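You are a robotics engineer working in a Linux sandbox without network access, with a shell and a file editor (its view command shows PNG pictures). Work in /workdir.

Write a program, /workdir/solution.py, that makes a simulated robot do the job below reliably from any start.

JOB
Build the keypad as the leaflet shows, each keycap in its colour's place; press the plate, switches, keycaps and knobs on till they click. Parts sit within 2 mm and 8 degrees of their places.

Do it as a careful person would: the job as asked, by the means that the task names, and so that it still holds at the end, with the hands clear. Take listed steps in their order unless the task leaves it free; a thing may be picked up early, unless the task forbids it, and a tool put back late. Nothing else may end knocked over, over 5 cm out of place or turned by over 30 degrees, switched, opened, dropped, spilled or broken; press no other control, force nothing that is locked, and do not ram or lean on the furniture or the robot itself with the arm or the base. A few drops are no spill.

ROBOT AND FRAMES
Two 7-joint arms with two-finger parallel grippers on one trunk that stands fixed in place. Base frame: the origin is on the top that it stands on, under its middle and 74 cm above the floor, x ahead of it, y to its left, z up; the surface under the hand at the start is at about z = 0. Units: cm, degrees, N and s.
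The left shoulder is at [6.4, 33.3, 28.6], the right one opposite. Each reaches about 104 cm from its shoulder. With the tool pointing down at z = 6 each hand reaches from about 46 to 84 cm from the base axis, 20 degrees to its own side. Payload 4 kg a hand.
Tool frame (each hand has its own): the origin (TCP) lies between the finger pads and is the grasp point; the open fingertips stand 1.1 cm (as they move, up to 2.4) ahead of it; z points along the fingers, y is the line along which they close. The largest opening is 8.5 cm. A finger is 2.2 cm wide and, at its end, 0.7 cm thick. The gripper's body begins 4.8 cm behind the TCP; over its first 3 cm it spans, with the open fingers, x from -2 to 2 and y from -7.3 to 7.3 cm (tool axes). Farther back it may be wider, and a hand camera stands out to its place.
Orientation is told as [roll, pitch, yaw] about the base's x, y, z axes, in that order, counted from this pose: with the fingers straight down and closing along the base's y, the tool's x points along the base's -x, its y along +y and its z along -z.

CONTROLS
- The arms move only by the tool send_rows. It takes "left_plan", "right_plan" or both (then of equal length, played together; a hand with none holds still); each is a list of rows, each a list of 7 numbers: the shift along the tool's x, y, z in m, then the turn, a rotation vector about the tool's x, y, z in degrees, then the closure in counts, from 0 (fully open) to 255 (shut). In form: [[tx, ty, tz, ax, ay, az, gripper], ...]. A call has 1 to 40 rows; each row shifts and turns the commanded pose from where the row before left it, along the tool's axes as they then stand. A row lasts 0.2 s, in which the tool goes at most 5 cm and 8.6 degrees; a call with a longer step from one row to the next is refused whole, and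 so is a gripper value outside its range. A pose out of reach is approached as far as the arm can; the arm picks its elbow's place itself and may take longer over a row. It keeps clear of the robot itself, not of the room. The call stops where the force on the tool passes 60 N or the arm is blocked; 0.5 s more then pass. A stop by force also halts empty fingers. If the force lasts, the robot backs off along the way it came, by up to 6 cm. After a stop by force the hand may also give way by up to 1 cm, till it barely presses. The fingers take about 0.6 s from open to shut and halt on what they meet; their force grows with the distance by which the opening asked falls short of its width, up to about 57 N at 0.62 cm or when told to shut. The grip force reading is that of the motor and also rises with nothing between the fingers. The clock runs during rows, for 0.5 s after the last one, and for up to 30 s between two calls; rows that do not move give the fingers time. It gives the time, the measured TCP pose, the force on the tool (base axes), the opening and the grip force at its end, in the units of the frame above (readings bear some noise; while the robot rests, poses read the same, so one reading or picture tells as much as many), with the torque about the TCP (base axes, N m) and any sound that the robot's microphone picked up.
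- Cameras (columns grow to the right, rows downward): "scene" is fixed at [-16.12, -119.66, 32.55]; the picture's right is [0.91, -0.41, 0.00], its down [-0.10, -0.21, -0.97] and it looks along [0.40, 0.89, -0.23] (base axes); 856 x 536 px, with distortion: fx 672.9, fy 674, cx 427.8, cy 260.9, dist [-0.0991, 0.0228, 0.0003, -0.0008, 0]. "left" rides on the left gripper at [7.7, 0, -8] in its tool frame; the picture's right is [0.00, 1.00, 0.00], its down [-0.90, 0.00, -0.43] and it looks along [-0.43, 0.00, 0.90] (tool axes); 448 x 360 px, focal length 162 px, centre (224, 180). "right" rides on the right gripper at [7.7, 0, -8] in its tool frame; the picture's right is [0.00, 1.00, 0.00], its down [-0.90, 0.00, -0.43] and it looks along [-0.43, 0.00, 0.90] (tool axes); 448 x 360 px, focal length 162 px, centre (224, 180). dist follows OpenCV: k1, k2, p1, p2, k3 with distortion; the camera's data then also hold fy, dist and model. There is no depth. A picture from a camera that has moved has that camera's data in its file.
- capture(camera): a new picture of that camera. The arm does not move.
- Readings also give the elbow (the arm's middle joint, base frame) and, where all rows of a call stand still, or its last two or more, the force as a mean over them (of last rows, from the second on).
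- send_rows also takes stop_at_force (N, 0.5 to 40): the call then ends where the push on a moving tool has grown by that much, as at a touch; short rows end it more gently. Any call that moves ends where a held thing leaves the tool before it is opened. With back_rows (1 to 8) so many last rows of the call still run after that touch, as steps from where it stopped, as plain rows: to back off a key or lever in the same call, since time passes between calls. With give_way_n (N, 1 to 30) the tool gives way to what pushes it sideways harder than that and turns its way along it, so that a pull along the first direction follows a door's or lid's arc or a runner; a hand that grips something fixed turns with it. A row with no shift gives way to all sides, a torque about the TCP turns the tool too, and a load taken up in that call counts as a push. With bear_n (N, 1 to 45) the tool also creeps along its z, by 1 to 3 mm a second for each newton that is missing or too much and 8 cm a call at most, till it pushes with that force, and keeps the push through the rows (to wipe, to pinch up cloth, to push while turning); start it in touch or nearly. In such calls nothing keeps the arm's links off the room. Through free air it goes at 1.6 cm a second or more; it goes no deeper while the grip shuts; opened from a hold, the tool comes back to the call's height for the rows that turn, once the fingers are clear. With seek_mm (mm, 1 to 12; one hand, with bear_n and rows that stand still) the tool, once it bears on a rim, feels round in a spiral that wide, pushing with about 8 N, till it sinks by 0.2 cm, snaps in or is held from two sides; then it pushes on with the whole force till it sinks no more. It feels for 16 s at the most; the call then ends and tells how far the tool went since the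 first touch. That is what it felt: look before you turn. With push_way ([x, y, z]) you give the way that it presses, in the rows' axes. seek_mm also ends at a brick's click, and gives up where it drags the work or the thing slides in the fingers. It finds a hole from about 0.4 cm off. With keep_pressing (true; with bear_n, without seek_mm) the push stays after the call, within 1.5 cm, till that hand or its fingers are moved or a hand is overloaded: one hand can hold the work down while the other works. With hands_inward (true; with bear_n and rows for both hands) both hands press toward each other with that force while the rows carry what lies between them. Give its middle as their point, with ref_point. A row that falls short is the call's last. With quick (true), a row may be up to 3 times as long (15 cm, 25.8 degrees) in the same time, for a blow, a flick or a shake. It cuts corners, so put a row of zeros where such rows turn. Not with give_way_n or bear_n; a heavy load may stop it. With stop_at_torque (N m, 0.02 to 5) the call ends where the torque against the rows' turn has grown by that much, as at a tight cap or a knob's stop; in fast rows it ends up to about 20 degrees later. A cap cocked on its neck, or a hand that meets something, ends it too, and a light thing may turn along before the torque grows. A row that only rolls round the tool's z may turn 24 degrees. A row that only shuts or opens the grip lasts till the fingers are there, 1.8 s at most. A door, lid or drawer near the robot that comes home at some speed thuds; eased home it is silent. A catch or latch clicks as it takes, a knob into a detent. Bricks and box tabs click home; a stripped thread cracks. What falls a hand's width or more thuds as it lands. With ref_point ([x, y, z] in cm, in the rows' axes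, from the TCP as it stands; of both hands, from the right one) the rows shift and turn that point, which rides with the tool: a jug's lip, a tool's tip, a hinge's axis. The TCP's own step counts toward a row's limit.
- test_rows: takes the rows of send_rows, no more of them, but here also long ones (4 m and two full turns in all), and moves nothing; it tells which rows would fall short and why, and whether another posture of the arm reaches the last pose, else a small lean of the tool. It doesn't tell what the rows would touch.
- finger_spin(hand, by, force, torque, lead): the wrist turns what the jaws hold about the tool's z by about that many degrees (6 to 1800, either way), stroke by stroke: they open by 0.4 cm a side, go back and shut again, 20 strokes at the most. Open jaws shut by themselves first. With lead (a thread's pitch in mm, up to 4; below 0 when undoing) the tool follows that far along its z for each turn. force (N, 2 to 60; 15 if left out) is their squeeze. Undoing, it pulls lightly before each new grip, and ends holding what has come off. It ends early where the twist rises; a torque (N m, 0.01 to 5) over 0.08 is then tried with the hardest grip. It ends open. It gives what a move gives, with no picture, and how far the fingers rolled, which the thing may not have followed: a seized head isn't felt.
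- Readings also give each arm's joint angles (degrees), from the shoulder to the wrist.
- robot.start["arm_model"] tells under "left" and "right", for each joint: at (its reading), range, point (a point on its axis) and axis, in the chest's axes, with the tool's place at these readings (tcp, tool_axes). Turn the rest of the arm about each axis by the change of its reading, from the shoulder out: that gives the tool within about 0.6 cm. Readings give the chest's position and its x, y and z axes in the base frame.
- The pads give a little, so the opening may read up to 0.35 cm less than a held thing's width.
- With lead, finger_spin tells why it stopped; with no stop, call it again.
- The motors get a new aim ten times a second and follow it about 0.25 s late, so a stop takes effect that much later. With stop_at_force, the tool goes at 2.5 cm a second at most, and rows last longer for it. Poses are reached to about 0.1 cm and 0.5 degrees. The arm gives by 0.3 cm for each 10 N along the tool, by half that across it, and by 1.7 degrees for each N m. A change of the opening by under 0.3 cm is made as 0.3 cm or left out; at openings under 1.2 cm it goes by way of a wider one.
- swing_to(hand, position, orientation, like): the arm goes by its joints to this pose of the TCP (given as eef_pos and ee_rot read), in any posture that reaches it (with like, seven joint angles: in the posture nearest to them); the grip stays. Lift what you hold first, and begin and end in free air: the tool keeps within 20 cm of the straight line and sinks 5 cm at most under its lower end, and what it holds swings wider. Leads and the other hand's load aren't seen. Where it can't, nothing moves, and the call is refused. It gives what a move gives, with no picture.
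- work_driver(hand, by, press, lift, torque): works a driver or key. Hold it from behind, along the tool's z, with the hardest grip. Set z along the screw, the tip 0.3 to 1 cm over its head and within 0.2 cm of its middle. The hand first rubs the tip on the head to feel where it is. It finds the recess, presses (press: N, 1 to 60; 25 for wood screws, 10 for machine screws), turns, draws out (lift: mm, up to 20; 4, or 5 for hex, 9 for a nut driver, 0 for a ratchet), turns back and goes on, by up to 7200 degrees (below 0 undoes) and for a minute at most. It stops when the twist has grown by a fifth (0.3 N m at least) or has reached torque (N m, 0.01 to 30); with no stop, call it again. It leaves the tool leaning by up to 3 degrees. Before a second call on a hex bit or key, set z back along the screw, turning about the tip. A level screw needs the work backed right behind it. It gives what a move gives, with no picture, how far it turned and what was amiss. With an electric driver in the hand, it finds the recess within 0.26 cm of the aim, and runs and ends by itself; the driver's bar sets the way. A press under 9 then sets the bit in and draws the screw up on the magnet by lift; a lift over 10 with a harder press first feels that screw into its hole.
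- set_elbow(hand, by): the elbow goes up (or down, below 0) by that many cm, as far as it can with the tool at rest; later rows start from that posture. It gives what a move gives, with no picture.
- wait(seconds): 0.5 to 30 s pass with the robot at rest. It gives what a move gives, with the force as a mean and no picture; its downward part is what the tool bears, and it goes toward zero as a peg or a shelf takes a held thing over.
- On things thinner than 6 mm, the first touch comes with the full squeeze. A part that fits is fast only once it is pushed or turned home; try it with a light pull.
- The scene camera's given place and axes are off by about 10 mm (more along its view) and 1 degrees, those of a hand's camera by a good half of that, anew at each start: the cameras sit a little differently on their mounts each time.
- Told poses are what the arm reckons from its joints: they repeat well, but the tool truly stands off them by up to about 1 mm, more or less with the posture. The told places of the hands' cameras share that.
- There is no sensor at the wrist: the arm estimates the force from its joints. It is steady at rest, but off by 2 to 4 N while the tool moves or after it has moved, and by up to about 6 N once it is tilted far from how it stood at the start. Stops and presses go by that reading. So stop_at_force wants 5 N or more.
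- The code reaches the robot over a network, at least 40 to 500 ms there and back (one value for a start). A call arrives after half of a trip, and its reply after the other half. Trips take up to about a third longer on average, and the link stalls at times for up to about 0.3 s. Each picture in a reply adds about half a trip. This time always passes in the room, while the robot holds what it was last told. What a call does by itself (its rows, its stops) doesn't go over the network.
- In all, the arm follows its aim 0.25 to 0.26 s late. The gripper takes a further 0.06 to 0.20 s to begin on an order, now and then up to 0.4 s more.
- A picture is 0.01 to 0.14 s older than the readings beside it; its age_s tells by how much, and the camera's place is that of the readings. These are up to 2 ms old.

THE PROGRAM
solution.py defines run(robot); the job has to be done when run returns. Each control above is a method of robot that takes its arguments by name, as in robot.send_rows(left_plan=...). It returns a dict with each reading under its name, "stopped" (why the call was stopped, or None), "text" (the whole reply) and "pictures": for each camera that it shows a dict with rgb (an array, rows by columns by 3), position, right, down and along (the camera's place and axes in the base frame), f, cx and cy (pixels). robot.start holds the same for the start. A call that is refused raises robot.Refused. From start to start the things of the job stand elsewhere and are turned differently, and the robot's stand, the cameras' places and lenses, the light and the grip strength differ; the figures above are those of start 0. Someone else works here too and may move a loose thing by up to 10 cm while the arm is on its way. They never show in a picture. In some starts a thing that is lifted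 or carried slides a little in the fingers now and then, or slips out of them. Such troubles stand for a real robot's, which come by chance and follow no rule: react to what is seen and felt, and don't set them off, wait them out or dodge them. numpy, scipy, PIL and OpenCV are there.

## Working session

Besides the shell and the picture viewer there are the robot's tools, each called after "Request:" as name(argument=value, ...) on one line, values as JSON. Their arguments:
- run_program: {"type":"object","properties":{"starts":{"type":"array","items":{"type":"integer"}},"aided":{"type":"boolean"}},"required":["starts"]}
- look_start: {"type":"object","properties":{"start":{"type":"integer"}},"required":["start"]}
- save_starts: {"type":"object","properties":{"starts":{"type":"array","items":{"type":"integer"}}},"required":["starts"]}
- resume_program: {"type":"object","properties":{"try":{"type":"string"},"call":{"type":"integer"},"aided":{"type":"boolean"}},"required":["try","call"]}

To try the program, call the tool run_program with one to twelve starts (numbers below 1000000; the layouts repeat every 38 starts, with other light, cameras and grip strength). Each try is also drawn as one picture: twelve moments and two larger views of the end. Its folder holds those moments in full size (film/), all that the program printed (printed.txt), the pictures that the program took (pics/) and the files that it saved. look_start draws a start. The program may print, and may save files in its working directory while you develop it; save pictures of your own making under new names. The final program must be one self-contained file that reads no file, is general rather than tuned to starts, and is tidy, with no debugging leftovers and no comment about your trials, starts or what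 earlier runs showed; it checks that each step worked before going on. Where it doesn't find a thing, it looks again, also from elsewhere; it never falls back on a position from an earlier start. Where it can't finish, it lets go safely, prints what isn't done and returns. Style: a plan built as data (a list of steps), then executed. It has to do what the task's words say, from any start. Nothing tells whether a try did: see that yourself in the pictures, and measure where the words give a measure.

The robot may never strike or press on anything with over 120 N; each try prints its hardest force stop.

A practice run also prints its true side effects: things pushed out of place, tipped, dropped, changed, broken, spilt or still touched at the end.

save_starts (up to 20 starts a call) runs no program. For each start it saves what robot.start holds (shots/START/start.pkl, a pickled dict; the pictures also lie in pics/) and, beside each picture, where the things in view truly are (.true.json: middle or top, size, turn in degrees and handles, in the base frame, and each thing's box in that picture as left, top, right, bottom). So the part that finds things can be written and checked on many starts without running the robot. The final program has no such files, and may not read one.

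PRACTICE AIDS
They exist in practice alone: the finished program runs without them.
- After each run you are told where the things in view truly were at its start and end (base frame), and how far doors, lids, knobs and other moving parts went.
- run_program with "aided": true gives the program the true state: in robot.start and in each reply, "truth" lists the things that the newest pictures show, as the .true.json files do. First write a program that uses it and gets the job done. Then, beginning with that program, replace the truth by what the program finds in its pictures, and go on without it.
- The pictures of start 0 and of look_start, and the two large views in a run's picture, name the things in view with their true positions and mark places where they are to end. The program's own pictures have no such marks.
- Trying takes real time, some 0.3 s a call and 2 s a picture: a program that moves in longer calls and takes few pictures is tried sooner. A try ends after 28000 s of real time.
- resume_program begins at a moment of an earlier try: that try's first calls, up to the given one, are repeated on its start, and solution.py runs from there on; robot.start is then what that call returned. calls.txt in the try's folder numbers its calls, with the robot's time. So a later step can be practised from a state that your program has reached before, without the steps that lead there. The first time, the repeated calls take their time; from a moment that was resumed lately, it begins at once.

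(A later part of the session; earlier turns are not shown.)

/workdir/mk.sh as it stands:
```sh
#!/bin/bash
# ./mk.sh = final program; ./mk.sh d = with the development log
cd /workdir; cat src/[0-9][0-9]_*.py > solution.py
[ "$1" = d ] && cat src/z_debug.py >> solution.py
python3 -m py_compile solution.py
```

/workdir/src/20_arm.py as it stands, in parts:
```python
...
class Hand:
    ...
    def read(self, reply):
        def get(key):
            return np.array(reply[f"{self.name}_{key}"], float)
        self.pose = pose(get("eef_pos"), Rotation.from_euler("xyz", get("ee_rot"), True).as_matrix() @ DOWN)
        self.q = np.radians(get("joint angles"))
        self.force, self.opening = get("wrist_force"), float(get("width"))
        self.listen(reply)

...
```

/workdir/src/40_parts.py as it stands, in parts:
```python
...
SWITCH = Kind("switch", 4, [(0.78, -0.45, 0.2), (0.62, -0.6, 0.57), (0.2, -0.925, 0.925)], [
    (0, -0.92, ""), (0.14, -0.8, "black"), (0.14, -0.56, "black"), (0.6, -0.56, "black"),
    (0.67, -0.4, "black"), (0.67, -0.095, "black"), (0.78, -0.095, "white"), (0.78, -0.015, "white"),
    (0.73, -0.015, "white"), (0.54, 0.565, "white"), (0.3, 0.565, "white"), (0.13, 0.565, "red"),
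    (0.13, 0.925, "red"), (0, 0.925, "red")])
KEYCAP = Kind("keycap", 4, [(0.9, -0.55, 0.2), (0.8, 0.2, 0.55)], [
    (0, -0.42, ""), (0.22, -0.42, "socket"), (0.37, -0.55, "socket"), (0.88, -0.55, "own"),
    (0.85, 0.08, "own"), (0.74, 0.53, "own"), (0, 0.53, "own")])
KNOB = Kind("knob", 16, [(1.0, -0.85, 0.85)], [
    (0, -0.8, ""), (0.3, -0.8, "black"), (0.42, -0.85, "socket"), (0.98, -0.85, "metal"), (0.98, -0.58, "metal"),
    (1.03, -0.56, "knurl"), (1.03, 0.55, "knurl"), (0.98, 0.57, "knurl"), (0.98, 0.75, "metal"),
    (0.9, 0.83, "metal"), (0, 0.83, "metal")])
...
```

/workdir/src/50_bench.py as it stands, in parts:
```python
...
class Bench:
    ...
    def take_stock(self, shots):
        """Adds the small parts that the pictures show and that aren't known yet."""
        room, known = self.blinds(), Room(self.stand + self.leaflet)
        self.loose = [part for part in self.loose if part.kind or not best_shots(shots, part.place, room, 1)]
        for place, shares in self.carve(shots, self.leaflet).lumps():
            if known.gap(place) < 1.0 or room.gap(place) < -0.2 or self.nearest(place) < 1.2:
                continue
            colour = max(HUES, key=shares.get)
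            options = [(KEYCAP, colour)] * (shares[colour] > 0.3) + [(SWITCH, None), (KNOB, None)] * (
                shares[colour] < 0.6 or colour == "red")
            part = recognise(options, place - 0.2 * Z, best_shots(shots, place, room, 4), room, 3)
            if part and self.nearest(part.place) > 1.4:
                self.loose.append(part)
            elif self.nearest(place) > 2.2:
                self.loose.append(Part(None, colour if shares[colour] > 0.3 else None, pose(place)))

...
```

```bash
cd /workdir && cat src/70_job.py
```

```text
# ---------------------------------------------------------------- looking round

LOOKOUTS = ((25, -43), (25, -25), (25, -62), (30, -5), (20, -45))
# Each hand's views of its half of the kit, as (x, y, distance, the heading of its camera) in the kit's frame
SURVEYS = {
    "right": [(7.3, y, 20, 0) for y in (-32, -17, -2, 13)]
    + [(6.3, y, 15, yaw) for y, yaw in ((13, 90), (11, 180), (7, 270), (-11, 270), (-13, 180), (-9, 90))]
    + [(-5.7, y, 20, 90) for y in (-2, -17, -32)],
    "left": [(-5.7, y, 20, 180) for y in (41, 27, 13)]
    + [(6.3, y, 15, yaw) for y, yaw in ((10, 180), (10, 270), (13, 340), (14, 90), (13, 20))]
    + [(8.3, y, 20, 0) for y in (27, 41)]}
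SLANTS = ((0, 0, 1), (-0.3, 0.35, 1), (0.2, -0.4, 1))       # from where it looks, each time that it looks again


def toward(way, yaw=None):
    """Rates views by how near they come from a direction, and with the camera toward a heading."""
    return lambda ways, stances: 1.5 * degrees_of(ways @ unit(way)) + (
        0 if yaw is None else 0.6 * degrees_of(stances[:, :, 0] @ turn(Z, yaw) @ X))


def afresh(shots, place):
    """Rates views by how well they look down aslant on a place, from another side than shots."""
    used = [unit(shot.camera[:3, 3] - place) for shot in shots]
    return lambda ways, stances: 1.2 * np.maximum(np.abs(degrees_of(ways[:, 2]) - 37) - 8, 0) + sum(
        70 * np.exp(-(degrees_of(ways @ way) / 42) ** 2) for way in used)


def endwise(axis):
    """Rates views by how well they show either end of a thing."""
    return lambda ways, stances: 2 * np.maximum(degrees_of(np.abs(ways @ axis)), 42)


class Scout:
    """Moves the hands round the bench and finds the parts on it. One hand works while the other is parked."""

    def __init__(self, robot):
        self.hands = [Hand(robot, "right", pose((14, -68, 26), facing(0))),
                      Hand(robot, "left", pose((29, 17, 26), facing(90)))]      # the working one first
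        self.bench = Bench([hand.chain.shoulder for hand in self.hands])

    def air(self, hand, without=None, parked=False):
        """The room in which a hand travels."""
        other = self.hands[hand is self.hands[0]]
        return Room(self.bench.solids(without) + self.bench.blankets() + other.body(parked))

    def park(self, hand):
        if hand.miss(hand.park) > 3:
            hand.travel(hand.park, self.air(hand))

    def use(self, hand):
        if hand is not self.hands[0]:
            self.hands.reverse()
        self.park(self.hands[1])

    def look(self, target, distance, cost, hands=None, part=None):
        """A picture of target by the hand that gets the best view, or None."""
        views = [(rating + 30 * self.hands.index(hand), hand, T) for hand in hands or self.hands
                 for rating, T in itertools.islice(hand.viewpoints(
                     target, distance, cost, self.air(hand, parked=True), self.bench.blinds(part)), 6)]
        for _, hand, T in sorted(views, key=lambda view: view[0]):
            self.use(hand)
            legs = hand.route(T, self.air(hand))
            if legs:
                hand.follow(legs)
                hand.grip(Hand.WIDE)
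                return Shot(hand)
        return None

    def survey(self, hand, slant):
        shots = [self.look(apply(self.bench.kit, (x, y, 1)), distance, toward(np.add(slant, 0.015 * x * X), yaw), [hand])
                 for x, y, distance, yaw in SURVEYS[hand.name]]
        return [shot for shot in shots if shot]

    def find_kit(self):
        """The rough poses of the long parts."""
        for x, y in LOOKOUTS:
            shot = self.look(np.array([x, y, 0.0]), 36, toward(Z))
            poses = {kind.name: shot and spot_long_part(kind.name, shot, kind.level) for kind in (CASE, CIRCUIT_BOARD, PLATE)}
            if all(T is not None for T in poses.values()):
                return poses
        raise Trouble("the kit isn't to be seen")

    def get_to_know(self):
        """Finds the kit, how the cameras sit, the leaflet and the parts. Gives the keycaps' colours in their order."""
        for hand in self.hands:
            x, y, z = hand.aim[:3, 3]
            hand.line(pose((min(x, 33), y, max(z, 26)), hand.aim[:3, :3]), 3.0)
        poses, doubt, shots = self.find_kit(), spread((1, 1, 0.04), (0.1, 0.1, 2)), []
        for slant in SLANTS:
            sure = True
            for hand in sorted(self.hands, key=lambda hand: hand.name, reverse=True):
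                self.bench.lay_out(poses)
                shots += self.survey(hand, slant)
                poses, sightings = calibrate(hand, [shot for shot in shots if shot.hand is hand], poses,
                                             dict.fromkeys(poses, doubt))
                doubt, sure = spread((0.07, 0.07, 0.04), 0.1), sure and len(sightings) >= 5
            self.bench.lay_out(poses)
            foot = self.bench.map_out(shots)
            colours = foot is not None and read_colours(shots, foot)
            if sure and colours:
                self.bench.take_stock(shots)
                return colours
        raise Trouble("the kit or the leaflet can't be made out")

    def search_round(self, place):
        """Takes stock of what lies round a place."""
        shots = []
        for x, y in ((1, 1), (-1, 1), (-1, -1), (1, -1), (0, 0)):
            shots.append(self.look(np.r_[place[:2] + 3 * np.array([x, y]), 1.5], 19, toward((0.25 * x, 0.25 * y, 1))))
        self.bench.take_stock([shot for shot in shots if shot])

    def search_all(self, slant):
        self.bench.take_stock([shot for hand in list(self.hands) for shot in self.survey(hand, slant)])

    def sight_long(self, part, guess, doubt, shot):
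        """What a picture tells of a long part that may be hidden in places, or None."""
        hiding = Room([solid for other in self.bench.built() + self.bench.loose
                       if other.kind and other.kind is not part.kind and other.place[2] > guess[2, 3] - 0.1
                       for solid in other.solids(0.05)])
        sighting = sight_rims(shot, part.kind.name, guess, doubt, lambda points: hiding.hides(shot.camera[:3, 3], points, 0))
        return sighting if sighting.match > 0.5 else None

    def inspect_long(self, part):
        """The pose of a long part, as two new pictures show it, or None."""
        guess, doubt = part.pose, spread((0.3, 0.3, 0.2), (1, 1, 1.5))
        for again in (False, True):
            if again:
                shot = self.look(part.place, 34, toward(Z), part=part)
                guess, doubt = shot and spot_long_part(part.kind.name, shot, 1.6), spread((1, 1, 0.6), (2, 4, 2))
                if guess is None:
                    break
            shots = [self.look(apply(guess, (0, y, 0.5)), 16, toward(Z), part=part) for y in (4, -4)]
            sightings = [find_rims(shot, part.kind.name, guess, doubt) for shot in shots if shot]
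            if sightings and sightings[-1].match > 0.5:
                last = sightings[-1].pose
                return fuse([s for s in sightings if s.match > 0.5 and apart(s.pose, last)[0] < 0.4], guess, doubt)
        return None

    def inspect_small(self, part):
        """The small part at a place, as new pictures from near show it, or None."""
        options = [(part.kind, part.colour)] if part.kind else [(SWITCH, None), (KNOB, None)] + [
            (KEYCAP, part.colour)] * bool(part.colour)
        room, shots, found = self.bench.blinds(part), [], None
        for _ in range(3):
            shot = self.look(part.place, 12, afresh(shots, part.place), self.hands[:1] if shots else None, part)
            shots += [shot] if shot else []
            found = recognise(options, part.place, shots[-2:], room, 6) if len(shots) > 1 else None
            if found:
                break
        if found and found.kind is KNOB:
            if not socket_end(found.pose, shots):
                shots += filter(None, [self.look(found.place, 12, endwise(found.pose[:3, 2]), part=part)])
            if socket_end(found.pose, shots) < 0:
                found.pose = found.pose @ pose(R=turn(X, 180))
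        return found

    def inspect(self, part):
        """Looks closely at a loose part and corrects what is known of it. Tells whether it is there."""
        if isinstance(part.kind, Slab):
            T = self.inspect_long(part)
            if T is None:
                raise Trouble(f"the {part.kind.name} isn't to be seen")
            part.pose = T
            return True
        found = self.inspect_small(part)
        if found:
            part.kind, part.colour, part.pose = found.kind, found.colour, self.bench.settled(found.kind, found.pose)
            return True
        self.bench.loose.remove(part)
        if part.kind:
            self.search_round(part.place)
        return False


# ---------------------------------------------------------------- the job

@dataclass
class Step:
    """One part, and its place along the keypad."""
    kind: object
    along: float = 0.0
    colour: str = None

    @property
    def home(self):
        return pose((0, self.along, HOLDS[self.kind].home))

    def __str__(self):
        return " ".join(filter(None, (self.colour, self.kind.name, f"at {self.along:+.1f}" * bool(self.along))))


def leaflet_steps(colours):
    return ([Step(CIRCUIT_BOARD), Step(PLATE)] + [Step(SWITCH, y) for y in KEYS]
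            + [Step(KEYCAP, y, colour) for y, colour in zip(KEYS, colours)] + [Step(KNOB, y) for y in SHAFTS])


class Builder(Scout):
    """Fits the parts."""

    ATTEMPTS = 12       # of moves for one part

    def __init__(self, robot):
        super().__init__(robot)
        self.held = None        # the part in the working hand, and the move that took it
        self.heard = 0          # the clicks before this step

    @property
    def clicked(self):
        return sum(hand.clicks for hand in self.hands) > self.heard

    def above(self, hand, T):
        return hover(T, hand.opening, Room(self.bench.blankets()), hand.load)

    def suitable(self, step):
        """Yields the parts for a step, each just looked at. It searches ever more widely for them."""
        home, seen = (self.bench.keypad @ step.home)[:3, 3], []
        for slant in SLANTS:
            while True:
                parts = [part for part in self.bench.loose if part not in seen and (
                    part.kind is None or (part.kind, part.colour) == (step.kind, step.colour))]
                if not parts or len(seen) > 24:
                    break
                part = min(parts, key=lambda part: (part.kind is None, np.linalg.norm(part.place - home) > 2.5,
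                                                    len(part.failures) > 1, part.tilt > 40, -part.place[1]))
                seen.append(part)
                if self.inspect(part) and (part.kind, part.colour) == (step.kind, step.colour):
                    yield part
            if any(part in self.bench.loose and (part.kind, part.colour) == (step.kind, step.colour) for part in seen):
                return
            self.search_all(slant)

    def sits(self, part, step):
        """Whether a part lies in its seat, so that only a press is missing."""
        home = self.bench.keypad @ step.home
        if isinstance(part.kind, Slab):
            off = apply(inverse(home) @ part.pose, [10 * Y, -10 * Y])
            return np.abs(np.abs(off[:, :2]) - 10 * Y[:2]).max() < 0.3 and off[:, 2].max() < 0.3 + 0.1 * (part.kind is PLATE)
        off = difference(part.kind.symmetric(part.pose, home), home)
        return (np.linalg.norm(off[:2]) < 0.3 and off[2] < HOLDS[part.kind].caught + 0.15
                and np.degrees(np.linalg.norm(off[3:])) < 18)

    def measure(self, part, guess, doubt, shot, shifts=(np.zeros(3),)):
        """The pose of a part near a guess, in one picture."""
        if isinstance(part.kind, Slab):
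            sightings = [self.sight_long(part, shifted(guess, shift), doubt, shot) for shift in shifts]
            if any(sightings):
                return fuse([max(filter(None, sightings), key=lambda s: s.match)], guess, doubt)
        else:
            room = self.bench.blinds(part)
            fits = [refine(part.kind, part.colour, [shot], shifted(guess, shift), doubt, room, 12) for shift in shifts]
            fit = max(fits, key=lambda fit: fit.score + 0.3 * (fit is fits[0]))
            if fit.convincing:
                return fit.pose
        raise Trouble(f"the {part.kind.name} isn't where it should be")

    def take(self, part, move):
        hand, long = move.hand, isinstance(part.kind, Slab)
        self.use(hand)
        part.pose = move.start
        part.failures.append(part.pose @ move.grip)
        hand.grip(move.opening)
        hand.travel(self.above(hand, part.pose @ move.grip), self.air(hand))
        seen = self.measure(part, part.pose, spread((0.12, 0.12, 0.03), (0.3, 0.3, 0.5) if long else (1, 1, 2.5)), Shot(hand))
        if apart(seen, part.pose)[0] > 0.35:
            raise Trouble(f"the {part.kind.name} has moved")
        part.pose = seen
        T = part.pose @ move.grip
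        hand.reach(self.above(hand, T), 0.1)
        if hand.feel(T, 8, 0.3):
            if hand.miss(T) > 0.25:
                raise Trouble(f"the fingers meet something by the {part.kind.name}")
        elif hand.miss(T) > 0.1:
            hand.reach(T, 0.1)
        grip = inverse(part.pose) @ hand.pose
        hand.grip(move.hold.asked)
        if not move.hold.asked + 0.07 < hand.opening < max(move.opening - 0.3, move.hold.width + 0.3):
            raise Trouble(f"the fingers miss the {part.kind.name}")
        grip[:3, 3] -= grip[:3, 1] * (grip[:3, 1] @ (grip[:3, 3] - move.grip[:3, 3]))      # they have centred it
        self.held, move.grip = (part, move), grip
        hand.load = apply(inverse(grip), part.kind.points)
        hand.line(self.above(hand, shifted(hand.aim, 0.3 * Z)), 1.0)

    def let_go(self, hand):
        """Opens the fingers and lifts them clear."""
        hand.grip(hand.opening + 0.85)
        self.held, hand.load = None, NOTHING
        hand.line(self.above(hand, hand.aim), 1.0)

    def lay_down(self, part, move, goal):
        hand = move.hand
        hand.travel(self.above(hand, goal @ move.grip), self.air(hand, part))
        hand.feel(goal @ move.grip, 6, 0.3)
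        self.let_go(hand)

    def sight_keypad(self, shot):
        """The keypad's pose, as the topmost of its long parts shows in a picture."""
        top = [part for part in self.bench.fitted if isinstance(part.kind, Slab)][-1]
        for doubt in (spread((0.15, 0.15, 0.08), (0.15, 0.3, 0.5)), spread((0.5, 0.5, 0.08), (0.15, 0.3, 1.5))):
            guess = self.bench.keypad @ top.pose
            sighting = self.sight_long(top, guess, doubt, shot)
            if sighting:
                T = fuse([sighting], guess, doubt) @ inverse(top.pose)
                self.bench.keypad = pose(np.r_[T[:2, 3], CASE.level], turn(Z, heading(T[:3, 0])))
                return T
        raise Trouble("the keypad isn't where it should be")

    def aim_at_seat(self, part, move, seat):
        """Holds a part beside the keypad and measures both in one picture. Gives the part's pose at home."""
        hand, long = move.hand, isinstance(part.kind, Slab)
        over = self.above(hand, self.bench.keypad @ seat @ move.grip)
        beside = hand.chain.within(shifted(over, self.bench.keypad[:3, 0] * (6.0 if long else 4.5)))
        q = hand.chain.solve(over)
        postures = None if q is None else hand.chain.follow(q, between(over, beside, 1.0))
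        if postures is None:
            raise Trouble(f"the {part.kind.name} has turned in the fingers")
        hand.travel(beside, self.air(hand, part), postures[-1])
        shot, axes = Shot(hand), np.kron(np.eye(2), hand.pose[:3, :3])
        doubt = spread((0.2, 0.05, 0.15), (2, 3, 0.3)) if long else spread((0.1, 0.03, 0.1), (6 if part.kind is SWITCH else 2, 4, 1))
        shifts = [np.zeros(3), -0.3 * Z, 0.3 * hand.pose[:3, 0], -0.3 * hand.pose[:3, 0]]
        part.pose = self.measure(part, hand.pose @ inverse(move.grip), axes @ doubt @ axes.T, shot, shifts)
        if part.kind is KNOB:
            part.pose = KNOB.symmetric(part.pose, hand.pose @ inverse(move.grip))
        move.grip = inverse(part.pose) @ hand.pose
        hand.load = apply(inverse(move.grip), part.kind.points)
        return self.sight_keypad(shot) @ seat

    def insert(self, part, move):
        """Sets a held part into its seat."""
        hand, hold, seat = move.hand, move.hold, inverse(self.bench.keypad) @ move.goal

        def height():
            return (hand.pose @ inverse(move.grip))[2, 3] - home[2, 3]

        for _ in range(3):
            home = self.aim_at_seat(part, move, seat)
            T = home @ move.grip
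            hand.line(self.above(hand, T))
            hand.reach(shifted(T, Z * (hold.caught + 0.65)), 0.06)
            hand.feel(shifted(T, -0.05 * Z), 6, 0.12)
            if height() > hold.caught and part.kind is not SWITCH and not self.clicked:
                hand.bear(10, seek_mm=3)
                hand.ease()
            if height() <= hold.caught or self.clicked:
                part.pose = shifted(home, Z * 0.2 * (part.kind in (SWITCH, PLATE)))
                return
            hand.line(self.above(hand, hand.aim), 1.0)
        raise Trouble(f"the {part.kind.name} doesn't go in")

    def press(self, hand):
        """Presses straight down, harder each time, until a part clicks."""
        for force in (10, 16, 23, 31, 38, 45):
            if self.clicked or hand.bear(force):
                break
        hand.ease()

    def press_with_fingertips(self, part, step):
        top = apply(part.pose, Z * part.kind.points[:, 2].max())
        found = Planner(self.bench, self.hands, part, self.bench.keypad @ step.home).fingertip_pose(top)
        if found is None:
            raise Trouble(f"no hand gets at the {part.kind.name} to press it")
        hand, T = found
        self.use(hand)
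        hand.grip(0)
        hand.travel(self.above(hand, T), self.air(hand))
        hand.reach(shifted(T, 0.7 * Z), 0.08)
        if hand.feel(shifted(T, -0.6 * Z), 6, 0.15):
            self.press(hand)
        hand.line(self.above(hand, hand.aim), 1.0)

    def mount(self, part, move, step):
        """Takes a part to the keypad and lets it go there. A keycap or knob is pressed on while it is held."""
        self.insert(part, move)
        if part.kind in (KEYCAP, KNOB):
            self.press(move.hand)
        self.let_go(move.hand)
        move.hand.grip(max(move.hand.opening, 4.0))
        shot, long = Shot(move.hand), isinstance(part.kind, Slab)
        self.sight_keypad(shot) if not long else None
        part.pose = self.measure(part, part.pose, spread((0.1, 0.1, 0.25), (2, 2, 0.5)) if long else spread(0.1, 5), shot)

    def recover(self):
        """Gets the working hand clear and empty; what it holds goes back where it lay."""
        hand = self.hands[0]
        hand.ease()
        if self.held:
            part, move = self.held
            hand.send([hand.aim])
            if hand.opening > move.hold.asked + 0.07:
                hand.line(self.above(hand, shifted(hand.aim, 0.3 * Z)), 1.0)
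                part.pose = move.start
                return self.lay_down(part, move, move.start)
            part.pose = pose(np.r_[(hand.pose @ inverse(move.grip))[:2, 3], move.start[2, 3]], move.start[:3, :3])
        if self.held or Room(self.bench.blankets()).gap(apply(hand.pose, finger_points(round(hand.opening, 1)))) < 0.3:
            self.let_go(hand)

    def advance(self, step):
        """Makes one move toward a step. Gives the part once it is fitted."""
        blocked = []
        for part in self.suitable(step):
            if not self.sits(part, step):
                move = Planner(self.bench, self.hands, part, self.bench.keypad @ step.home).first_move(part.pose)
                if move is None:
                    blocked.append(part)
                    continue
                self.take(part, move)
                if move.rest is not None:
                    self.lay_down(part, move, move.goal)
                    part.pose = move.rest
                    part.failures.clear()
                    return None
                self.mount(part, move, step)
                if not self.sits(part, step):
                    raise Trouble(f"the {part.kind.name} doesn't sit right")
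            if part.kind is not CIRCUIT_BOARD and not self.clicked:
                self.press_with_fingertips(part, step)
                if not self.clicked:
                    raise Trouble(f"the {part.kind.name} doesn't click")
            return part
        raise Trouble(f"no hand gets at the {step.kind.name}" if blocked else f"the {step.kind.name} isn't to be found")

    def fit(self, step):
        """Does a step. Tells whether it worked."""
        self.heard = sum(hand.clicks for hand in self.hands)
        for _ in range(self.ATTEMPTS):
            try:
                part = self.advance(step)
            except Trouble as trouble:
                print(f"{step}: {trouble}")
                self.recover()
                continue
            if part:
                self.bench.loose.remove(part)
                self.bench.fitted.append(Part(part.kind, part.colour, step.home))
                return True
        return False


def run(robot):
    builder = Builder(robot)
    steps = leaflet_steps(builder.get_to_know())
    for step in steps:
        if not builder.fit(step):
            print("not done:", step)
            break
    for hand in builder.hands:
        builder.park(hand)
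```

```bash
cd /workdir && cat src/z_debug.py
```

```text
# ================= development log only
import pickle, time, traceback
np.set_printoptions(precision=2, suppress=True, linewidth=220)
class D:
    f = None; calls = 0; t = 0; truth = []; depth = 0; shots = []; tag = ''; last = None; reply = None
NAMES = {'switch': 'key switch', 'keycap': 'square keycap', 'knob': 'encoder knob', 'plate': 'switch plate', 'circuit board': 'keypad circuit board', 'case': 'keypad case'}
def log(*a):
    print('%4d %6.1f' % (D.calls, D.t), ' ' * D.depth, *a, file=D.f, flush=True)
def tf(T):
    return '%s y%.0f l%.0f s%.0f' % (T[:3, 3], heading(T[:3, 0]), np.degrees(np.arcsin(np.clip(T[2, 0], -1, 1))), np.degrees(np.arcsin(np.clip(T[2, 1], -1, 1))))
def pf(kind, T):
    s = '%s t%.0f y%.0f' % (T[:3, 3], angle(T[:3, 2], Z), heading(T[:3, 0]))
    if kind is None: return s
    c = apply(T, Z * (kind.points[:, 2].max() + kind.points[:, 2].min()) / 2)
    C = [t for t in D.truth if t['name'] == NAMES[kind.name]]
    if C:
        t = min(C, key=lambda t: np.linalg.norm(c - t['centre']))
        s += ' TRUE err %s t%s y%s' % (c - t['centre'], t.get('tilt'), t.get('yaw'))
    return s
class Spy:
    def __init__(s, r): s.r = r; s.start = r.start; s.Refused = r.Refused
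    def __getattr__(s, n):
        def call(**k):
            r = getattr(s.r, n)(**k); D.calls += 1; D.t = r.get('t', D.t); D.reply = r
            if n == 'capture':
                D.truth = r.get('truth') or []; D.last = {k: v for k, v in r['pictures'][k['camera']].items() if k != 'rgb'}
            h = [l for l in r['text'].splitlines() if l.startswith('heard') or 'first touch' in l or 'short' in l]
            if h or r.get('stopped'): log('!', n, (r.get('stopped') or '')[:110], *[l[:160] for l in h if not l.startswith('stopped')])
            return r
        return call
def wrap(cls, name, before=None, after=None):
    old = getattr(cls, name)
    def new(self, *a, **k):
        if before: log(name, before(self, *a, **k))
        D.depth += 1; c = time.process_time()
        try: r = old(self, *a, **k)
        except Trouble as e:
            if not getattr(e, 'logged', 0): log('TROUBLE in', name, e); e.logged = 1
            raise
        finally: D.depth -= 1
        if after:
            s = after(self, r, *a, **k)
            if s is not None: log(name, '=', s, '(%.0fs)' % (time.process_time() - c) if time.process_time() - c > 4 else '')
        return r
    setattr(cls, name, new)
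def shot_after(s, r, hand):
    D.shots.append(dict(call=D.calls, cam=hand.name, pic=D.last, truth=D.truth, pose=hand.pose, opening=hand.opening, mount=hand.mount, calibrated=hand.calibrated, tag=D.tag)); s.call = D.calls
wrap(Shot, '__init__', None, shot_after)
def mv(m):
    if m is None: return 'none'
    return '%s%s open %.1f %s -> %s %s' % (m.hand.name, '*' * (m.hold is ANYHOW), m.opening, tf(m.start @ m.grip), tf(m.goal @ m.grip), 'SEAT' if m.rest is None else 'release %.0f rest %.0f' % (angle(m.goal[:3, 2], Z), angle(m.rest[:3, 2], Z)))
def setag(t): D.tag = t; return t
wrap(Builder, 'fit', lambda s, st: '=========== ' + str(st), lambda s, r, st: r)
wrap(Scout, 'get_to_know', None, lambda s, r: '%s keypad %s mounts %s' % (r, tf(s.bench.keypad), [h.mount[:3, 3] for h in s.hands]))
wrap(Bench, 'take_stock', None, lambda s, r, sh: ' '.join('%s%s%s' % (p.colour or (p.kind.name[:2] if p.kind else ''), '' if p.kind else '?', np.r_[p.place[:2].round(), round(p.tilt)].astype(int)) for p in s.loose))
wrap(Bench, 'map_out', None, lambda s, r, sh: None if r is None else r[:3, 3])
wrap(Scout, 'look', None, lambda s, r, *a, **k: 'NO VIEW of %s' % a[0] if r is None else None)
wrap(Scout, 'inspect', lambda s, p: setag('inspect %s %s' % (p.kind and p.kind.name, p.place)), lambda s, r, p: '%s %s %s' % (r, s.hands[0].name, pf(p.kind, p.pose)))
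wrap(Scout, 'search_round', lambda s, p: setag('search %s' % p)); wrap(Scout, 'search_all', lambda s, p: setag('search all'))
wrap(Builder, 'take', lambda s, p, m: setag('take') and mv(m), lambda s, r, p, m: 'opening %.2f' % m.hand.opening)
wrap(Builder, 'measure', None, lambda s, r, p, g, *a: '%s | moved %s | %s' % (pf(p.kind, r), difference(r, g) * (1, 1, 1, 57, 57, 57), D.fit))
wrap(Builder, 'sight_keypad', None, lambda s, r, sh: '%s y%.2f %s' % (r[:3, 3], heading(r[:3, 0]), D.fit))
wrap(Builder, 'aim_at_seat', lambda s, *a: setag('beside')); wrap(Builder, 'lay_down', lambda s, p, m, g: g[:3, 3]); wrap(Builder, 'insert'); wrap(Builder, 'mount')
wrap(Builder, 'recover', lambda s: ''); wrap(Builder, 'press_with_fingertips', lambda s, *a: ''); wrap(Builder, 'advance')
wrap(Builder, 'let_go', lambda s, h: setag('let go'))
def hs(h): return 'F %s w %.2f' % (h.force.round(1), h.opening)
wrap(Hand, 'feel', None, lambda h, r, T, *a: '%s off %s %s' % (r, difference(h.pose, T)[:3], hs(h)))
wrap(Hand, 'reach', None, lambda h, r, T, *a: 'off %s' % (difference(h.pose, T) * (1, 1, 1, 57, 57, 57)) if h.miss(T) > a[0] else None)
wrap(Hand, 'bear', None, lambda h, r, f, **k: '%s %s tip %s %s' % (f, k, apply(h.pose, Z * tip_reach(h.opening)), hs(h)))
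wrap(Hand, 'travel', None, lambda h, r, T, *a: 'OFF %s' % difference(h.pose, T)[:3] if h.miss(T) > 0.5 else None)
wrap(Hand, 'route', None, lambda h, r, T, *a: 'NONE to %s' % tf(T) if r is None else None)
_refine, _rims, _run, _print = refine, sight_rims, run, print
D.fit = ''
def refine(*a, **k):
    r = _refine(*a, **k); D.fit = 'gains %s' % r.gains.mean(0).round(1); return r
def sight_rims(*a, **k):
    r = _rims(*a, **k); D.fit = 'match %.2f' % r.match; return r
def run(robot):
    D.f = open('log.txt', 'w'); t0 = time.time()
    try: _run(Spy(robot))
    except Exception: traceback.print_exc(file=D.f); print(traceback.format_exc()[-600:])
    finally:
        pickle.dump(D.shots, open('shots.pkl', 'wb')); D.f.flush()
        print('calls', D.calls, 'shots', len(D.shots), 'sim', round(D.t), 'cpu', round(time.process_time()), 'real', round(time.time() - t0))
```

```bash
cd /workdir && python3 - <<'E'
p='src/50_bench.py'
s=open(p).read()
s=s.replace("""            options = [(KEYCAP, colour)] * (shares[colour] > 0.3) + [(SWITCH, None), (KNOB, None)] * (
                shares[colour] < 0.6 or colour == "red")
""","""            options = [(KEYCAP, colour)] if shares[colour] > 0.3 else []
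            if shares[colour] < 0.6 or colour == "red":
                options += [(SWITCH, None), (KNOB, None)]
""")
open(p,'w').write(s)
E
./mk.sh d
```

```text
(no output)
```

Request:
run_program(starts=[0,23], aided=true)

```text
start 0: the program ran to its end; ended at 484 s after 254 calls; force stops 0; side effects: none; picture: runs/018_start0/film.png
truly, at the start (base frame, cm): keypad circuit board middle [31.3, -30.4, 3.5], turned -90.0 degrees; switch plate middle [31.3, -55.6, 2.5], turned -90.0 degrees; key switch middle [22.6, -8.4, 0.9], turned 20.0 degrees; key switch middle [18.9, -29.4, 1.9], turned -61.0 degrees; key switch middle [33.1, -15.6, 1.9], turned 161.0 degrees; key switch middle [26.3, -18.1, 1.9], turned -70.0 degrees; square keycap middle [16.5, -49.7, 1.6], turned -68.0 degrees; square keycap middle [14.2, -68.0, 0.9], turned 16.0 degrees; square keycap middle [27.2, -66.4, 1.6], turned -36.0 degrees; square keycap middle [28.3, -41.0, 1.6], turned 159.0 degrees; square keycap middle [16.6, -45.6, 1.6], turned 161.0 degrees; square keycap middle [16.7, -73.8, 1.6], turned 13.0 degrees; encoder knob middle [32.2, -9.3, 0.9], turned 77.0 degrees; encoder knob middle [23.9, -76.8, 1.0], turned -179.0 degrees; keypad leaflet middle [45.4, -43.7, 13.3], turned -90.0 degrees; badge tin middle [27.0, -3.0, 0.9], turned -100.0 degrees
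truly, at the end (base frame, cm): keypad circuit board middle [31.3, -30.4, 3.5], turned -90.0 degrees; switch plate middle [31.3, -55.6, 2.5], turned -90.0 degrees; key switch middle [22.6, -8.4, 0.9], turned 20.0 degrees; key switch middle [18.9, -29.4, 1.9], turned -61.0 degrees; key switch middle [33.1, -15.6, 1.9], turned 161.0 degrees; key switch middle [26.3, -18.1, 1.9], turned -70.0 degrees; square keycap middle [16.5, -49.7, 1.6], turned -68.0 degrees; square keycap middle [14.2, -68.0, 0.9], turned 16.0 degrees; square keycap middle [27.2, -66.4, 1.6], turned -36.0 degrees; square keycap middle [28.3, -41.0, 1.6], turned 159.0 degrees; square keycap middle [16.6, -45.6, 1.6], turned 161.0 degrees; square keycap middle [16.7, -73.8, 1.6], turned 13.0 degrees; encoder knob middle [32.2, -9.3, 0.9], turned 77.0 degrees; encoder knob middle [23.9, -76.8, 1.0], turned -179.0 degrees; address label middle [19.8, -85.5, 7.5], turned -90.0 degrees; label feeder middle [24.6, -85.5, 3.8], turned -90.0 degrees
circuit board: the circuit board isn't where it should be
circuit board: the circuit board isn't where it should be
circuit board: the circuit board isn't where it should be
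circuit board: the circuit board isn't where it should be
circuit board: the circuit board isn't where it should be
circuit board: the circuit board isn't where it should be
circuit board: the circuit board isn't where it should be
circuit board: the circuit board isn't where it should be
circuit board: the circuit board isn't where it should be
circuit board: the circuit board isn't where it should be
circuit board: the circuit board isn't where it should be
circuit board: the circuit board isn't where it should be
not done: circuit board
calls 254 shots 93 sim 484 cpu 94 real 460

start 23: the program ran to its end; ended at 514 s after 256 calls; force stops 0; side effects: none; picture: runs/018_start23/film.png
truly, at the start (base frame, cm): keypad circuit board middle [31.3, -30.4, 3.5], turned -90.0 degrees; switch plate middle [31.3, -55.6, 2.5], turned -90.0 degrees; key switch middle [36.2, -14.9, 0.9], turned 157.0 degrees; key switch middle [26.2, -48.5, 1.9], turned -94.0 degrees; key switch middle [18.5, -56.5, 1.9], turned 3.0 degrees; key switch middle [26.9, -35.7, 1.9], turned 100.0 degrees; key switch middle [15.0, -9.1, 0.9], turned -117.0 degrees; key switch middle [16.5, -40.2, 1.9], turned -114.0 degrees; square keycap middle [30.3, -34.4, 1.6], turned 55.0 degrees; square keycap middle [20.9, -74.7, 1.6], turned -12.0 degrees; square keycap middle [34.4, -74.3, 1.6], turned 78.0 degrees; square keycap middle [36.2, -69.9, 0.6], turned 113.0 degrees; square keycap middle [23.3, -68.6, 1.6], turned 36.0 degrees; square keycap middle [14.9, -74.6, 0.6], turned -173.0 degrees; encoder knob middle [16.4, -20.8, 1.9], turned -47.0 degrees; encoder knob middle [29.2, -72.4, 1.9], turned -110.0 degrees
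truly, at the end (base frame, cm): keypad circuit board middle [31.3, -30.4, 3.5], turned -90.0 degrees; switch plate middle [31.3, -55.6, 2.5], turned -90.0 degrees; key switch middle [36.2, -14.9, 0.9], turned 157.0 degrees; key switch middle [26.2, -48.5, 1.9], turned -94.0 degrees; key switch middle [18.5, -56.5, 1.9], turned 3.0 degrees; key switch middle [26.9, -35.7, 1.9], turned 100.0 degrees; key switch middle [15.0, -9.1, 0.9], turned -117.0 degrees; key switch middle [16.5, -40.2, 1.9], turned -114.0 degrees; square keycap middle [30.3, -34.4, 1.6], turned 55.0 degrees; square keycap middle [20.9, -74.7, 1.6], turned -12.0 degrees; square keycap middle [34.4, -74.3, 1.6], turned 78.0 degrees; square keycap middle [36.2, -69.9, 0.6], turned 113.0 degrees; square keycap middle [23.3, -68.6, 1.6], turned 36.0 degrees; square keycap middle [14.9, -74.6, 0.6], turned -173.0 degrees; encoder knob middle [16.4, -20.8, 1.9], turned -47.0 degrees; encoder knob middle [29.2, -72.4, 1.9], turned -110.0 degrees
circuit board: the circuit board isn't where it should be
circuit board: the circuit board isn't where it should be
circuit board: the circuit board isn't where it should be
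circuit board: the circuit board isn't where it should be
circuit board: the circuit board isn't where it should be
circuit board: the circuit board isn't where it should be
circuit board: the circuit board isn't where it should be
circuit board: the circuit board isn't where it should be
circuit board: the circuit board isn't where it should be
circuit board: the circuit board isn't where it should be
circuit board: the circuit board isn't where it should be
circuit board: the circuit board isn't where it should be
not done: circuit board
calls 256 shots 93 sim 514 cpu 95 real 476
```

```bash
cd /workdir && head -40 runs/018_start0/log.txt | cut -c1-330; head -22 runs/018_start23/log.txt | cut -c1-330
```

```text
  68  137.4   map_out = [ 35.48 -43.58   0.  ] (9s)
  68  137.4   take_stock = ci[ 31 -30   0] pl[ 31 -56   0] blue[ 28 -41   2] sw[ 19 -29   3] sw[ 33 -16   3] sw[ 26 -18   3] red[ 27 -66   1] green[ 16 -50   1] purple[ 17 -46   0] sw[ 13 -17 116] orange[ 17 -74   1] sw[23 -8  3] yellow[ 14 -68  91] kn[32 -9  0] sw[ 13  -9 104] kn[ 24 -77  92] (52s)
  68  137.4  get_to_know = ('green', 'yellow', 'red', 'blue', 'purple', 'orange') keypad [ 21.74 -43.08   0.98] y-0 l0 s-0 mounts [array([-0.52,  0.42, -0.68]), array([-0.24,  0.12, -0.02])] (74s)
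  68  137.4  fit =========== circuit board
  68  137.4    inspect inspect circuit board [ 31.38 -30.47   2.18]
  73  173.1    inspect = True left [ 31.35 -30.47   2.18] t0 y-0 TRUE err [ 0.06 -0.07 -0.02] t0 y-90.0 
  73  173.1    take left open 5.5 [ 31.36 -30.4    4.39] y-90 l15 s0 -> [ 21.73 -43.01   4.39] y-90 l15 s-0 SEAT
  76  179.7      TROUBLE in measure the circuit board isn't where it should be
  76  179.7   recover 
  76  179.7    inspect inspect circuit board [ 31.35 -30.47   2.18]
  87  191.2    inspect = True left [ 31.34 -30.46   2.18] t0 y-0 TRUE err [ 0.04 -0.06 -0.02] t0 y-90.0 
  87  191.2    take right open 5.5 [ 31.34 -30.7    4.44] y90 l20 s0 -> [ 21.73 -43.33   4.43] y90 l20 s0 SEAT
  93  208.6      TROUBLE in measure the circuit board isn't where it should be
  93  208.6   recover 
  93  208.6    inspect inspect circuit board [ 31.34 -30.46   2.18]
 104  220.6    inspect = True right [ 31.28 -30.41   2.19] t1 y-0 TRUE err [-0.04 -0.01 -0.01] t0 y-90.0 
 104  220.6    take left open 5.5 [ 31.25 -30.35   4.4 ] y-90 l15 s-1 -> [ 21.73 -43.01   4.39] y-90 l15 s-0 SEAT
 109  235.2      TROUBLE in measure the circuit board isn't where it should be
 109  235.2   recover 
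 109  235.2    inspect inspect circuit board [ 31.28 -30.41   2.19]
 120  246.8    inspect = True left [ 31.36 -30.44   2.18] t0 y-0 TRUE err [ 0.06 -0.04 -0.02] t0 y-90.0 
 120  246.8    take right open 5.5 [ 31.37 -30.69   4.43] y90 l20 s-0 -> [ 21.73 -43.33   4.43] y90 l20 s0 SEAT
 125  263.7      TROUBLE in measure the circuit board isn't where it should be
 125  263.7   recover 
 125  263.7    inspect inspect circuit board [ 31.36 -30.44   2.18]
 136  275.7    inspect = True right [ 31.29 -30.4    2.18] t1 y-0 TRUE err [-0.02 -0.   -0.02] t0 y-90.0 
 136  275.7    take left open 5.5 [ 31.27 -30.34   4.39] y-90 l15 s-1 -> [ 21.73 -43.01   4.39] y-90 l15 s-0 SEAT
 141  290.6      TROUBLE in measure the circuit board isn't where it should be
 141  290.6   recover 
 141  290.6    inspect inspect circuit board [ 31.29 -30.4    2.18]
 152  302.4    inspect = True left [ 31.36 -30.46   2.19] t0 y-0 TRUE err [ 0.05 -0.06 -0.01] t0 y-90.0 
 152  302.4    take right open 5.5 [ 31.35 -30.71   4.44] y90 l20 s0 -> [ 21.73 -43.33   4.43] y90 l20 s0 SEAT
 157  317.8      TROUBLE in measure the circuit board isn't where it should be
 157  317.8   recover 
 157  317.8    inspect inspect circuit board [ 31.36 -30.46   2.19]
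 168  329.5    inspect = True right [ 31.28 -30.4    2.19] t1 y-0 TRUE err [-0.03 -0.   -0.01] t0 y-90.0 
 168  329.5    take left open 5.5 [ 31.26 -30.34   4.4 ] y-90 l15 s-1 -> [ 21.73 -43.01   4.39] y-90 l15 s-0 SEAT
 173  344.0      TROUBLE in measure the circuit board isn't where it should be
 173  344.0   recover 
 173  344.0    inspect inspect circuit board [ 31.28 -30.4    2.19]
  70  148.8   map_out = [ 35.69 -44.46   0.  ] (10s)
  70  148.8   take_stock = ci[ 31 -30   0] pl[ 31 -56   0] sw[ 26 -49   2] kn[ 16 -21   1] sw[ 27 -36   1] sw[ 16 -40   3] kn[ 29 -72   1] sw[ 19 -57   1] sw[ 36 -15   3] red[ 34 -74   1] purple[ 23 -69   1] blue[ 36 -70   0] orange[ 15 -75   2] yellow[ 21 -75   0] sw[15 -9  3] (52s)
  70  148.8  get_to_know = ('green', 'yellow', 'red', 'blue', 'purple', 'orange') keypad [ 21.69 -42.97   0.98] y0 l0 s0 mounts [array([-0.01,  0.34, -0.23]), array([0.24, 0.13, 0.86])] (76s)
  70  148.8  fit =========== circuit board
  70  148.8    inspect inspect circuit board [ 31.29 -30.33   2.19]
  74  183.8    inspect = True left [ 31.27 -30.3    2.18] t0 y0 TRUE err [-0.03  0.1  -0.02] t0 y-90.0 
  74  183.8    take left open 5.5 [ 31.27 -30.24   4.39] y-90 l15 s-0 -> [ 21.68 -42.9    4.39] y-90 l15 s-0 SEAT
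  77  190.7      TROUBLE in measure the circuit board isn't where it should be
  77  190.7   recover 
  77  190.7    inspect inspect circuit board [ 31.27 -30.3    2.18]
  88  203.7    inspect = True left [ 31.27 -30.31   2.19] t0 y0 TRUE err [-0.02  0.09 -0.01] t0 y-90.0 
  88  203.7    take right open 5.5 [ 31.28 -30.56   4.44] y90 l20 s-0 -> [ 21.68 -43.22   4.43] y90 l20 s0 SEAT
  94  221.2      TROUBLE in measure the circuit board isn't where it should be
  94  221.2   recover 
  94  221.2    inspect inspect circuit board [ 31.27 -30.31   2.19]
 105  234.2    inspect = True right [ 31.34 -30.38   2.15] t1 y-0 TRUE err [ 0.02  0.01 -0.05] t0 y-90.0 
 105  234.2    take left open 5.5 [ 31.31 -30.32   4.37] y-90 l15 s-1 -> [ 21.68 -42.9    4.39] y-90 l15 s-0 SEAT
 110  249.6      TROUBLE in measure the circuit board isn't where it should be
 110  249.6   recover 
 110  249.6    inspect inspect circuit board [ 31.34 -30.38   2.15]
 121  262.5    inspect = True left [ 31.26 -30.29   2.22] t0 y0 TRUE err [-0.03  0.11  0.02] t0 y-90.0 
 121  262.5    take right open 5.5 [ 31.27 -30.54   4.47] y90 l20 s-0 -> [ 21.68 -43.22   4.43] y90 l20 s0 SEAT
```

```bash
cd /workdir && cat dev.py | head -80; cat crops.py; ls runs/018_start0/pics | head -70 | tail -22
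```

```text
import pickle,time,glob,sys
for f in sorted(glob.glob('src/[0-9][0-9]_*.py')): exec(compile(open(f).read(),f,'exec'))
np.set_printoptions(precision=3,suppress=True,linewidth=200)
class FH:
    def __init__(s,n): s.name=n; s.mount=np.eye(4); s.calibrated=False
def load(path):
    S=pickle.load(open(path,'rb')); H={n:FH(n) for n in('left','right')}
    for s in S:
        if s['cam']=='scene': continue
        h=H[s['cam']]; h.pose=s['poses'][s['cam']]; h.opening=s['opening']; s['shot']=Shot(s['pic'],h)
    return S,H
def deg(d): return d*np.array([1,1,1,57.3,57.3,57.3])
def montage(ims,n):
    h,w=ims[0].shape[:2]; rows=(len(ims)+n-1)//n
    W=np.zeros((rows*h,n*w,3),np.uint8)
    for i,im in enumerate(ims): W[i//n*h:(i//n+1)*h,i%n*w:(i%n+1)*w]=im
    return W
def bgr(shot,k=1): return cv2.resize((shot.rgb[:,:,::-1]*255).astype(np.uint8),None,fx=k,fy=k,interpolation=cv2.INTER_CUBIC)
def dataset(st):
    f=glob.glob('runs/01[56]_start%d/shots.pkl'%st)[0]
    S=pickle.load(open(f,'rb')); H={n:FH(n) for n in('left','right')}; M=pickle.load(open('tmp/mounts.pkl','rb'))[st]
    for n in H: H[n].mount=M[n]; H[n].calibrated=True
    for s in S:
        h=H[s['cam']]; h.pose=s['poses'][s['cam']]; h.opening=s['opening']; s['shot']=Shot(s['pic'],h)
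    return S,H
STARTS=[1,5,6,13,17,18,24,30,31,33,38]
def groups(S):
    G={}
    for s in S:
        if isinstance(s['tag'],tuple): G.setdefault(s['tag'],[]).append(s)
    out=[]
    for tag,ss in G.items():
        T=[[t for t in s['truth'] if t['name']==tag[1] and np.linalg.norm(np.subtract(t['centre'],tag[2]))<.5] for s in ss]
        if all(T): out.append((T[-1][0],[s['shot'] for s in ss]))
    return out
exec(open('src/y_lab.py').read().split('def env')[0].replace("LOG=open('log.txt','w')",""))
np.set_printoptions(precision=2,suppress=True,linewidth=200)
def kitroom(st):
    K=pose((21.7,-43+(5 if st==33 else 0),0))
    return Room(kit_boxes(K)+[Box(K,(-2.3,-10.8,1),(2.3,10.8,2.2)),Box(K,(7.4,1.9,2.2),(11.8,23.3,2.36)),Box(K,(7.3,-23.4,2.2),(11.9,-1.8,2.72))])
def overlay(kind,shot,T,size=56,k=3,lines=True):
    p=Patch(shot,T[:3,3],size); im=cv2.resize((p.rgb[:,:,::-1]*(.4+.6*p.free[...,None])*255).astype(np.uint8),None,fx=k,fy=k,interpolation=cv2.INTER_CUBIC)
    L=kind.drawn(inverse(p.camera)@T,p.lens,size,k); e=np.zeros(L.shape,bool); e[1:]|=L[1:]!=L[:-1]; e[:,1:]|=L[:,1:]!=L[:,:-1]
    if kind.sides>4:
        B=np.array([0]+[np.flatnonzero(kind.facet==f)[0]//kind.sides+1 for f in range(1,len(kind.paints))])[L]; e[:]=0; e[1:]|=B[1:]!=B[:-1]; e[:,1:]|=B[:,1:]!=B[:,:-1]
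    if lines: im[e]=(im[e]*.5+np.array([255,255,0])*.5).astype(np.uint8)
    return im
KINDS={'key switch':SWITCH,'square keycap':KEYCAP,'encoder knob':KNOB}
PAL=np.array([(.55,.5,.4),(1,1,1),(0,0,0),(1,0,0),(1,.5,0),(1,1,0),(0,.8,0),(0,.3,1),(.7,0,1)])
def tintview(shot):
    t=shot.tints; im=t@PAL+np.clip(1-t.sum(2,keepdims=True),0,1)*np.array([0,1,1]); return (np.clip(im,0,1)[:,:,::-1]*(.3+.7*shot.free[...,None])*255).astype(np.uint8)
def hue_of(shots,c):
    v=sum(sample(s.tints,s.project(np.array(c)+np.random.randn(60,3)*.25)).mean(0) for s in shots); return TINTS[3+np.argmax(v[3:])]
def tilt_of(T): return angle(T[:3,2],Z)
def roll_of(T): return (heading(T[2,:2])+45)%90-45
import pickle,sys,numpy as np,cv2
def proj(pic,P):
    d=np.array(P)-pic['position']; z=d@pic['along']
    return np.array([pic['cx']+pic['f']*(d@pic['right'])/z,pic['cy']+pic['f']*(d@pic['down'])/z]),z
def montage(ims,n):
    h,w=ims[0].shape[:2]; rows=(len(ims)+n-1)//n
    W=np.zeros((rows*h,n*w,3),np.uint8)
    for i,im in enumerate(ims): W[i//n*h:(i//n+1)*h,i%n*w:(i%n+1)*w]=im
    return W
def crop(pic,P,half=1.6,S=300):
    # virtual camera looking straight at P
    d=np.array(P)-pic['position']; D=np.linalg.norm(d); a=d/D
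    r=np.cross(a,[0,0,1.]) if abs(a[2])<.97 else np.cross(a,-pic['down']) 
    r/=np.linalg.norm(r); dn=np.cross(a,r)
    K=np.array([[pic['f'],0,pic['cx']-.5],[0,pic['f'],pic['cy']-.5],[0,0,1]]); Rc=np.array([pic['right'],pic['down'],pic['along']])
    fv=S/2/half*D; Kv=np.array([[fv,0,S/2],[0,fv,S/2],[0,0,1]])
    H=K@Rc@np.array([r,dn,a]).T@np.linalg.inv(Kv)
    return cv2.warpPerspective(pic['rgb'],H,(S,S),flags=cv2.INTER_CUBIC|cv2.WARP_INVERSE_MAP)[:,:,::-1].copy()
082_left.json
082_left.png
084_left.json
084_left.png
086_left.json
086_left.png
090_left.json
090_left.png
092_left.json
092_left.png
096_left.json
096_left.png
099_left.json
099_left.png
101_left.json
101_left.png
103_left.json
103_left.png
106_left.json
106_left.png
108_left.json
108_left.png
```

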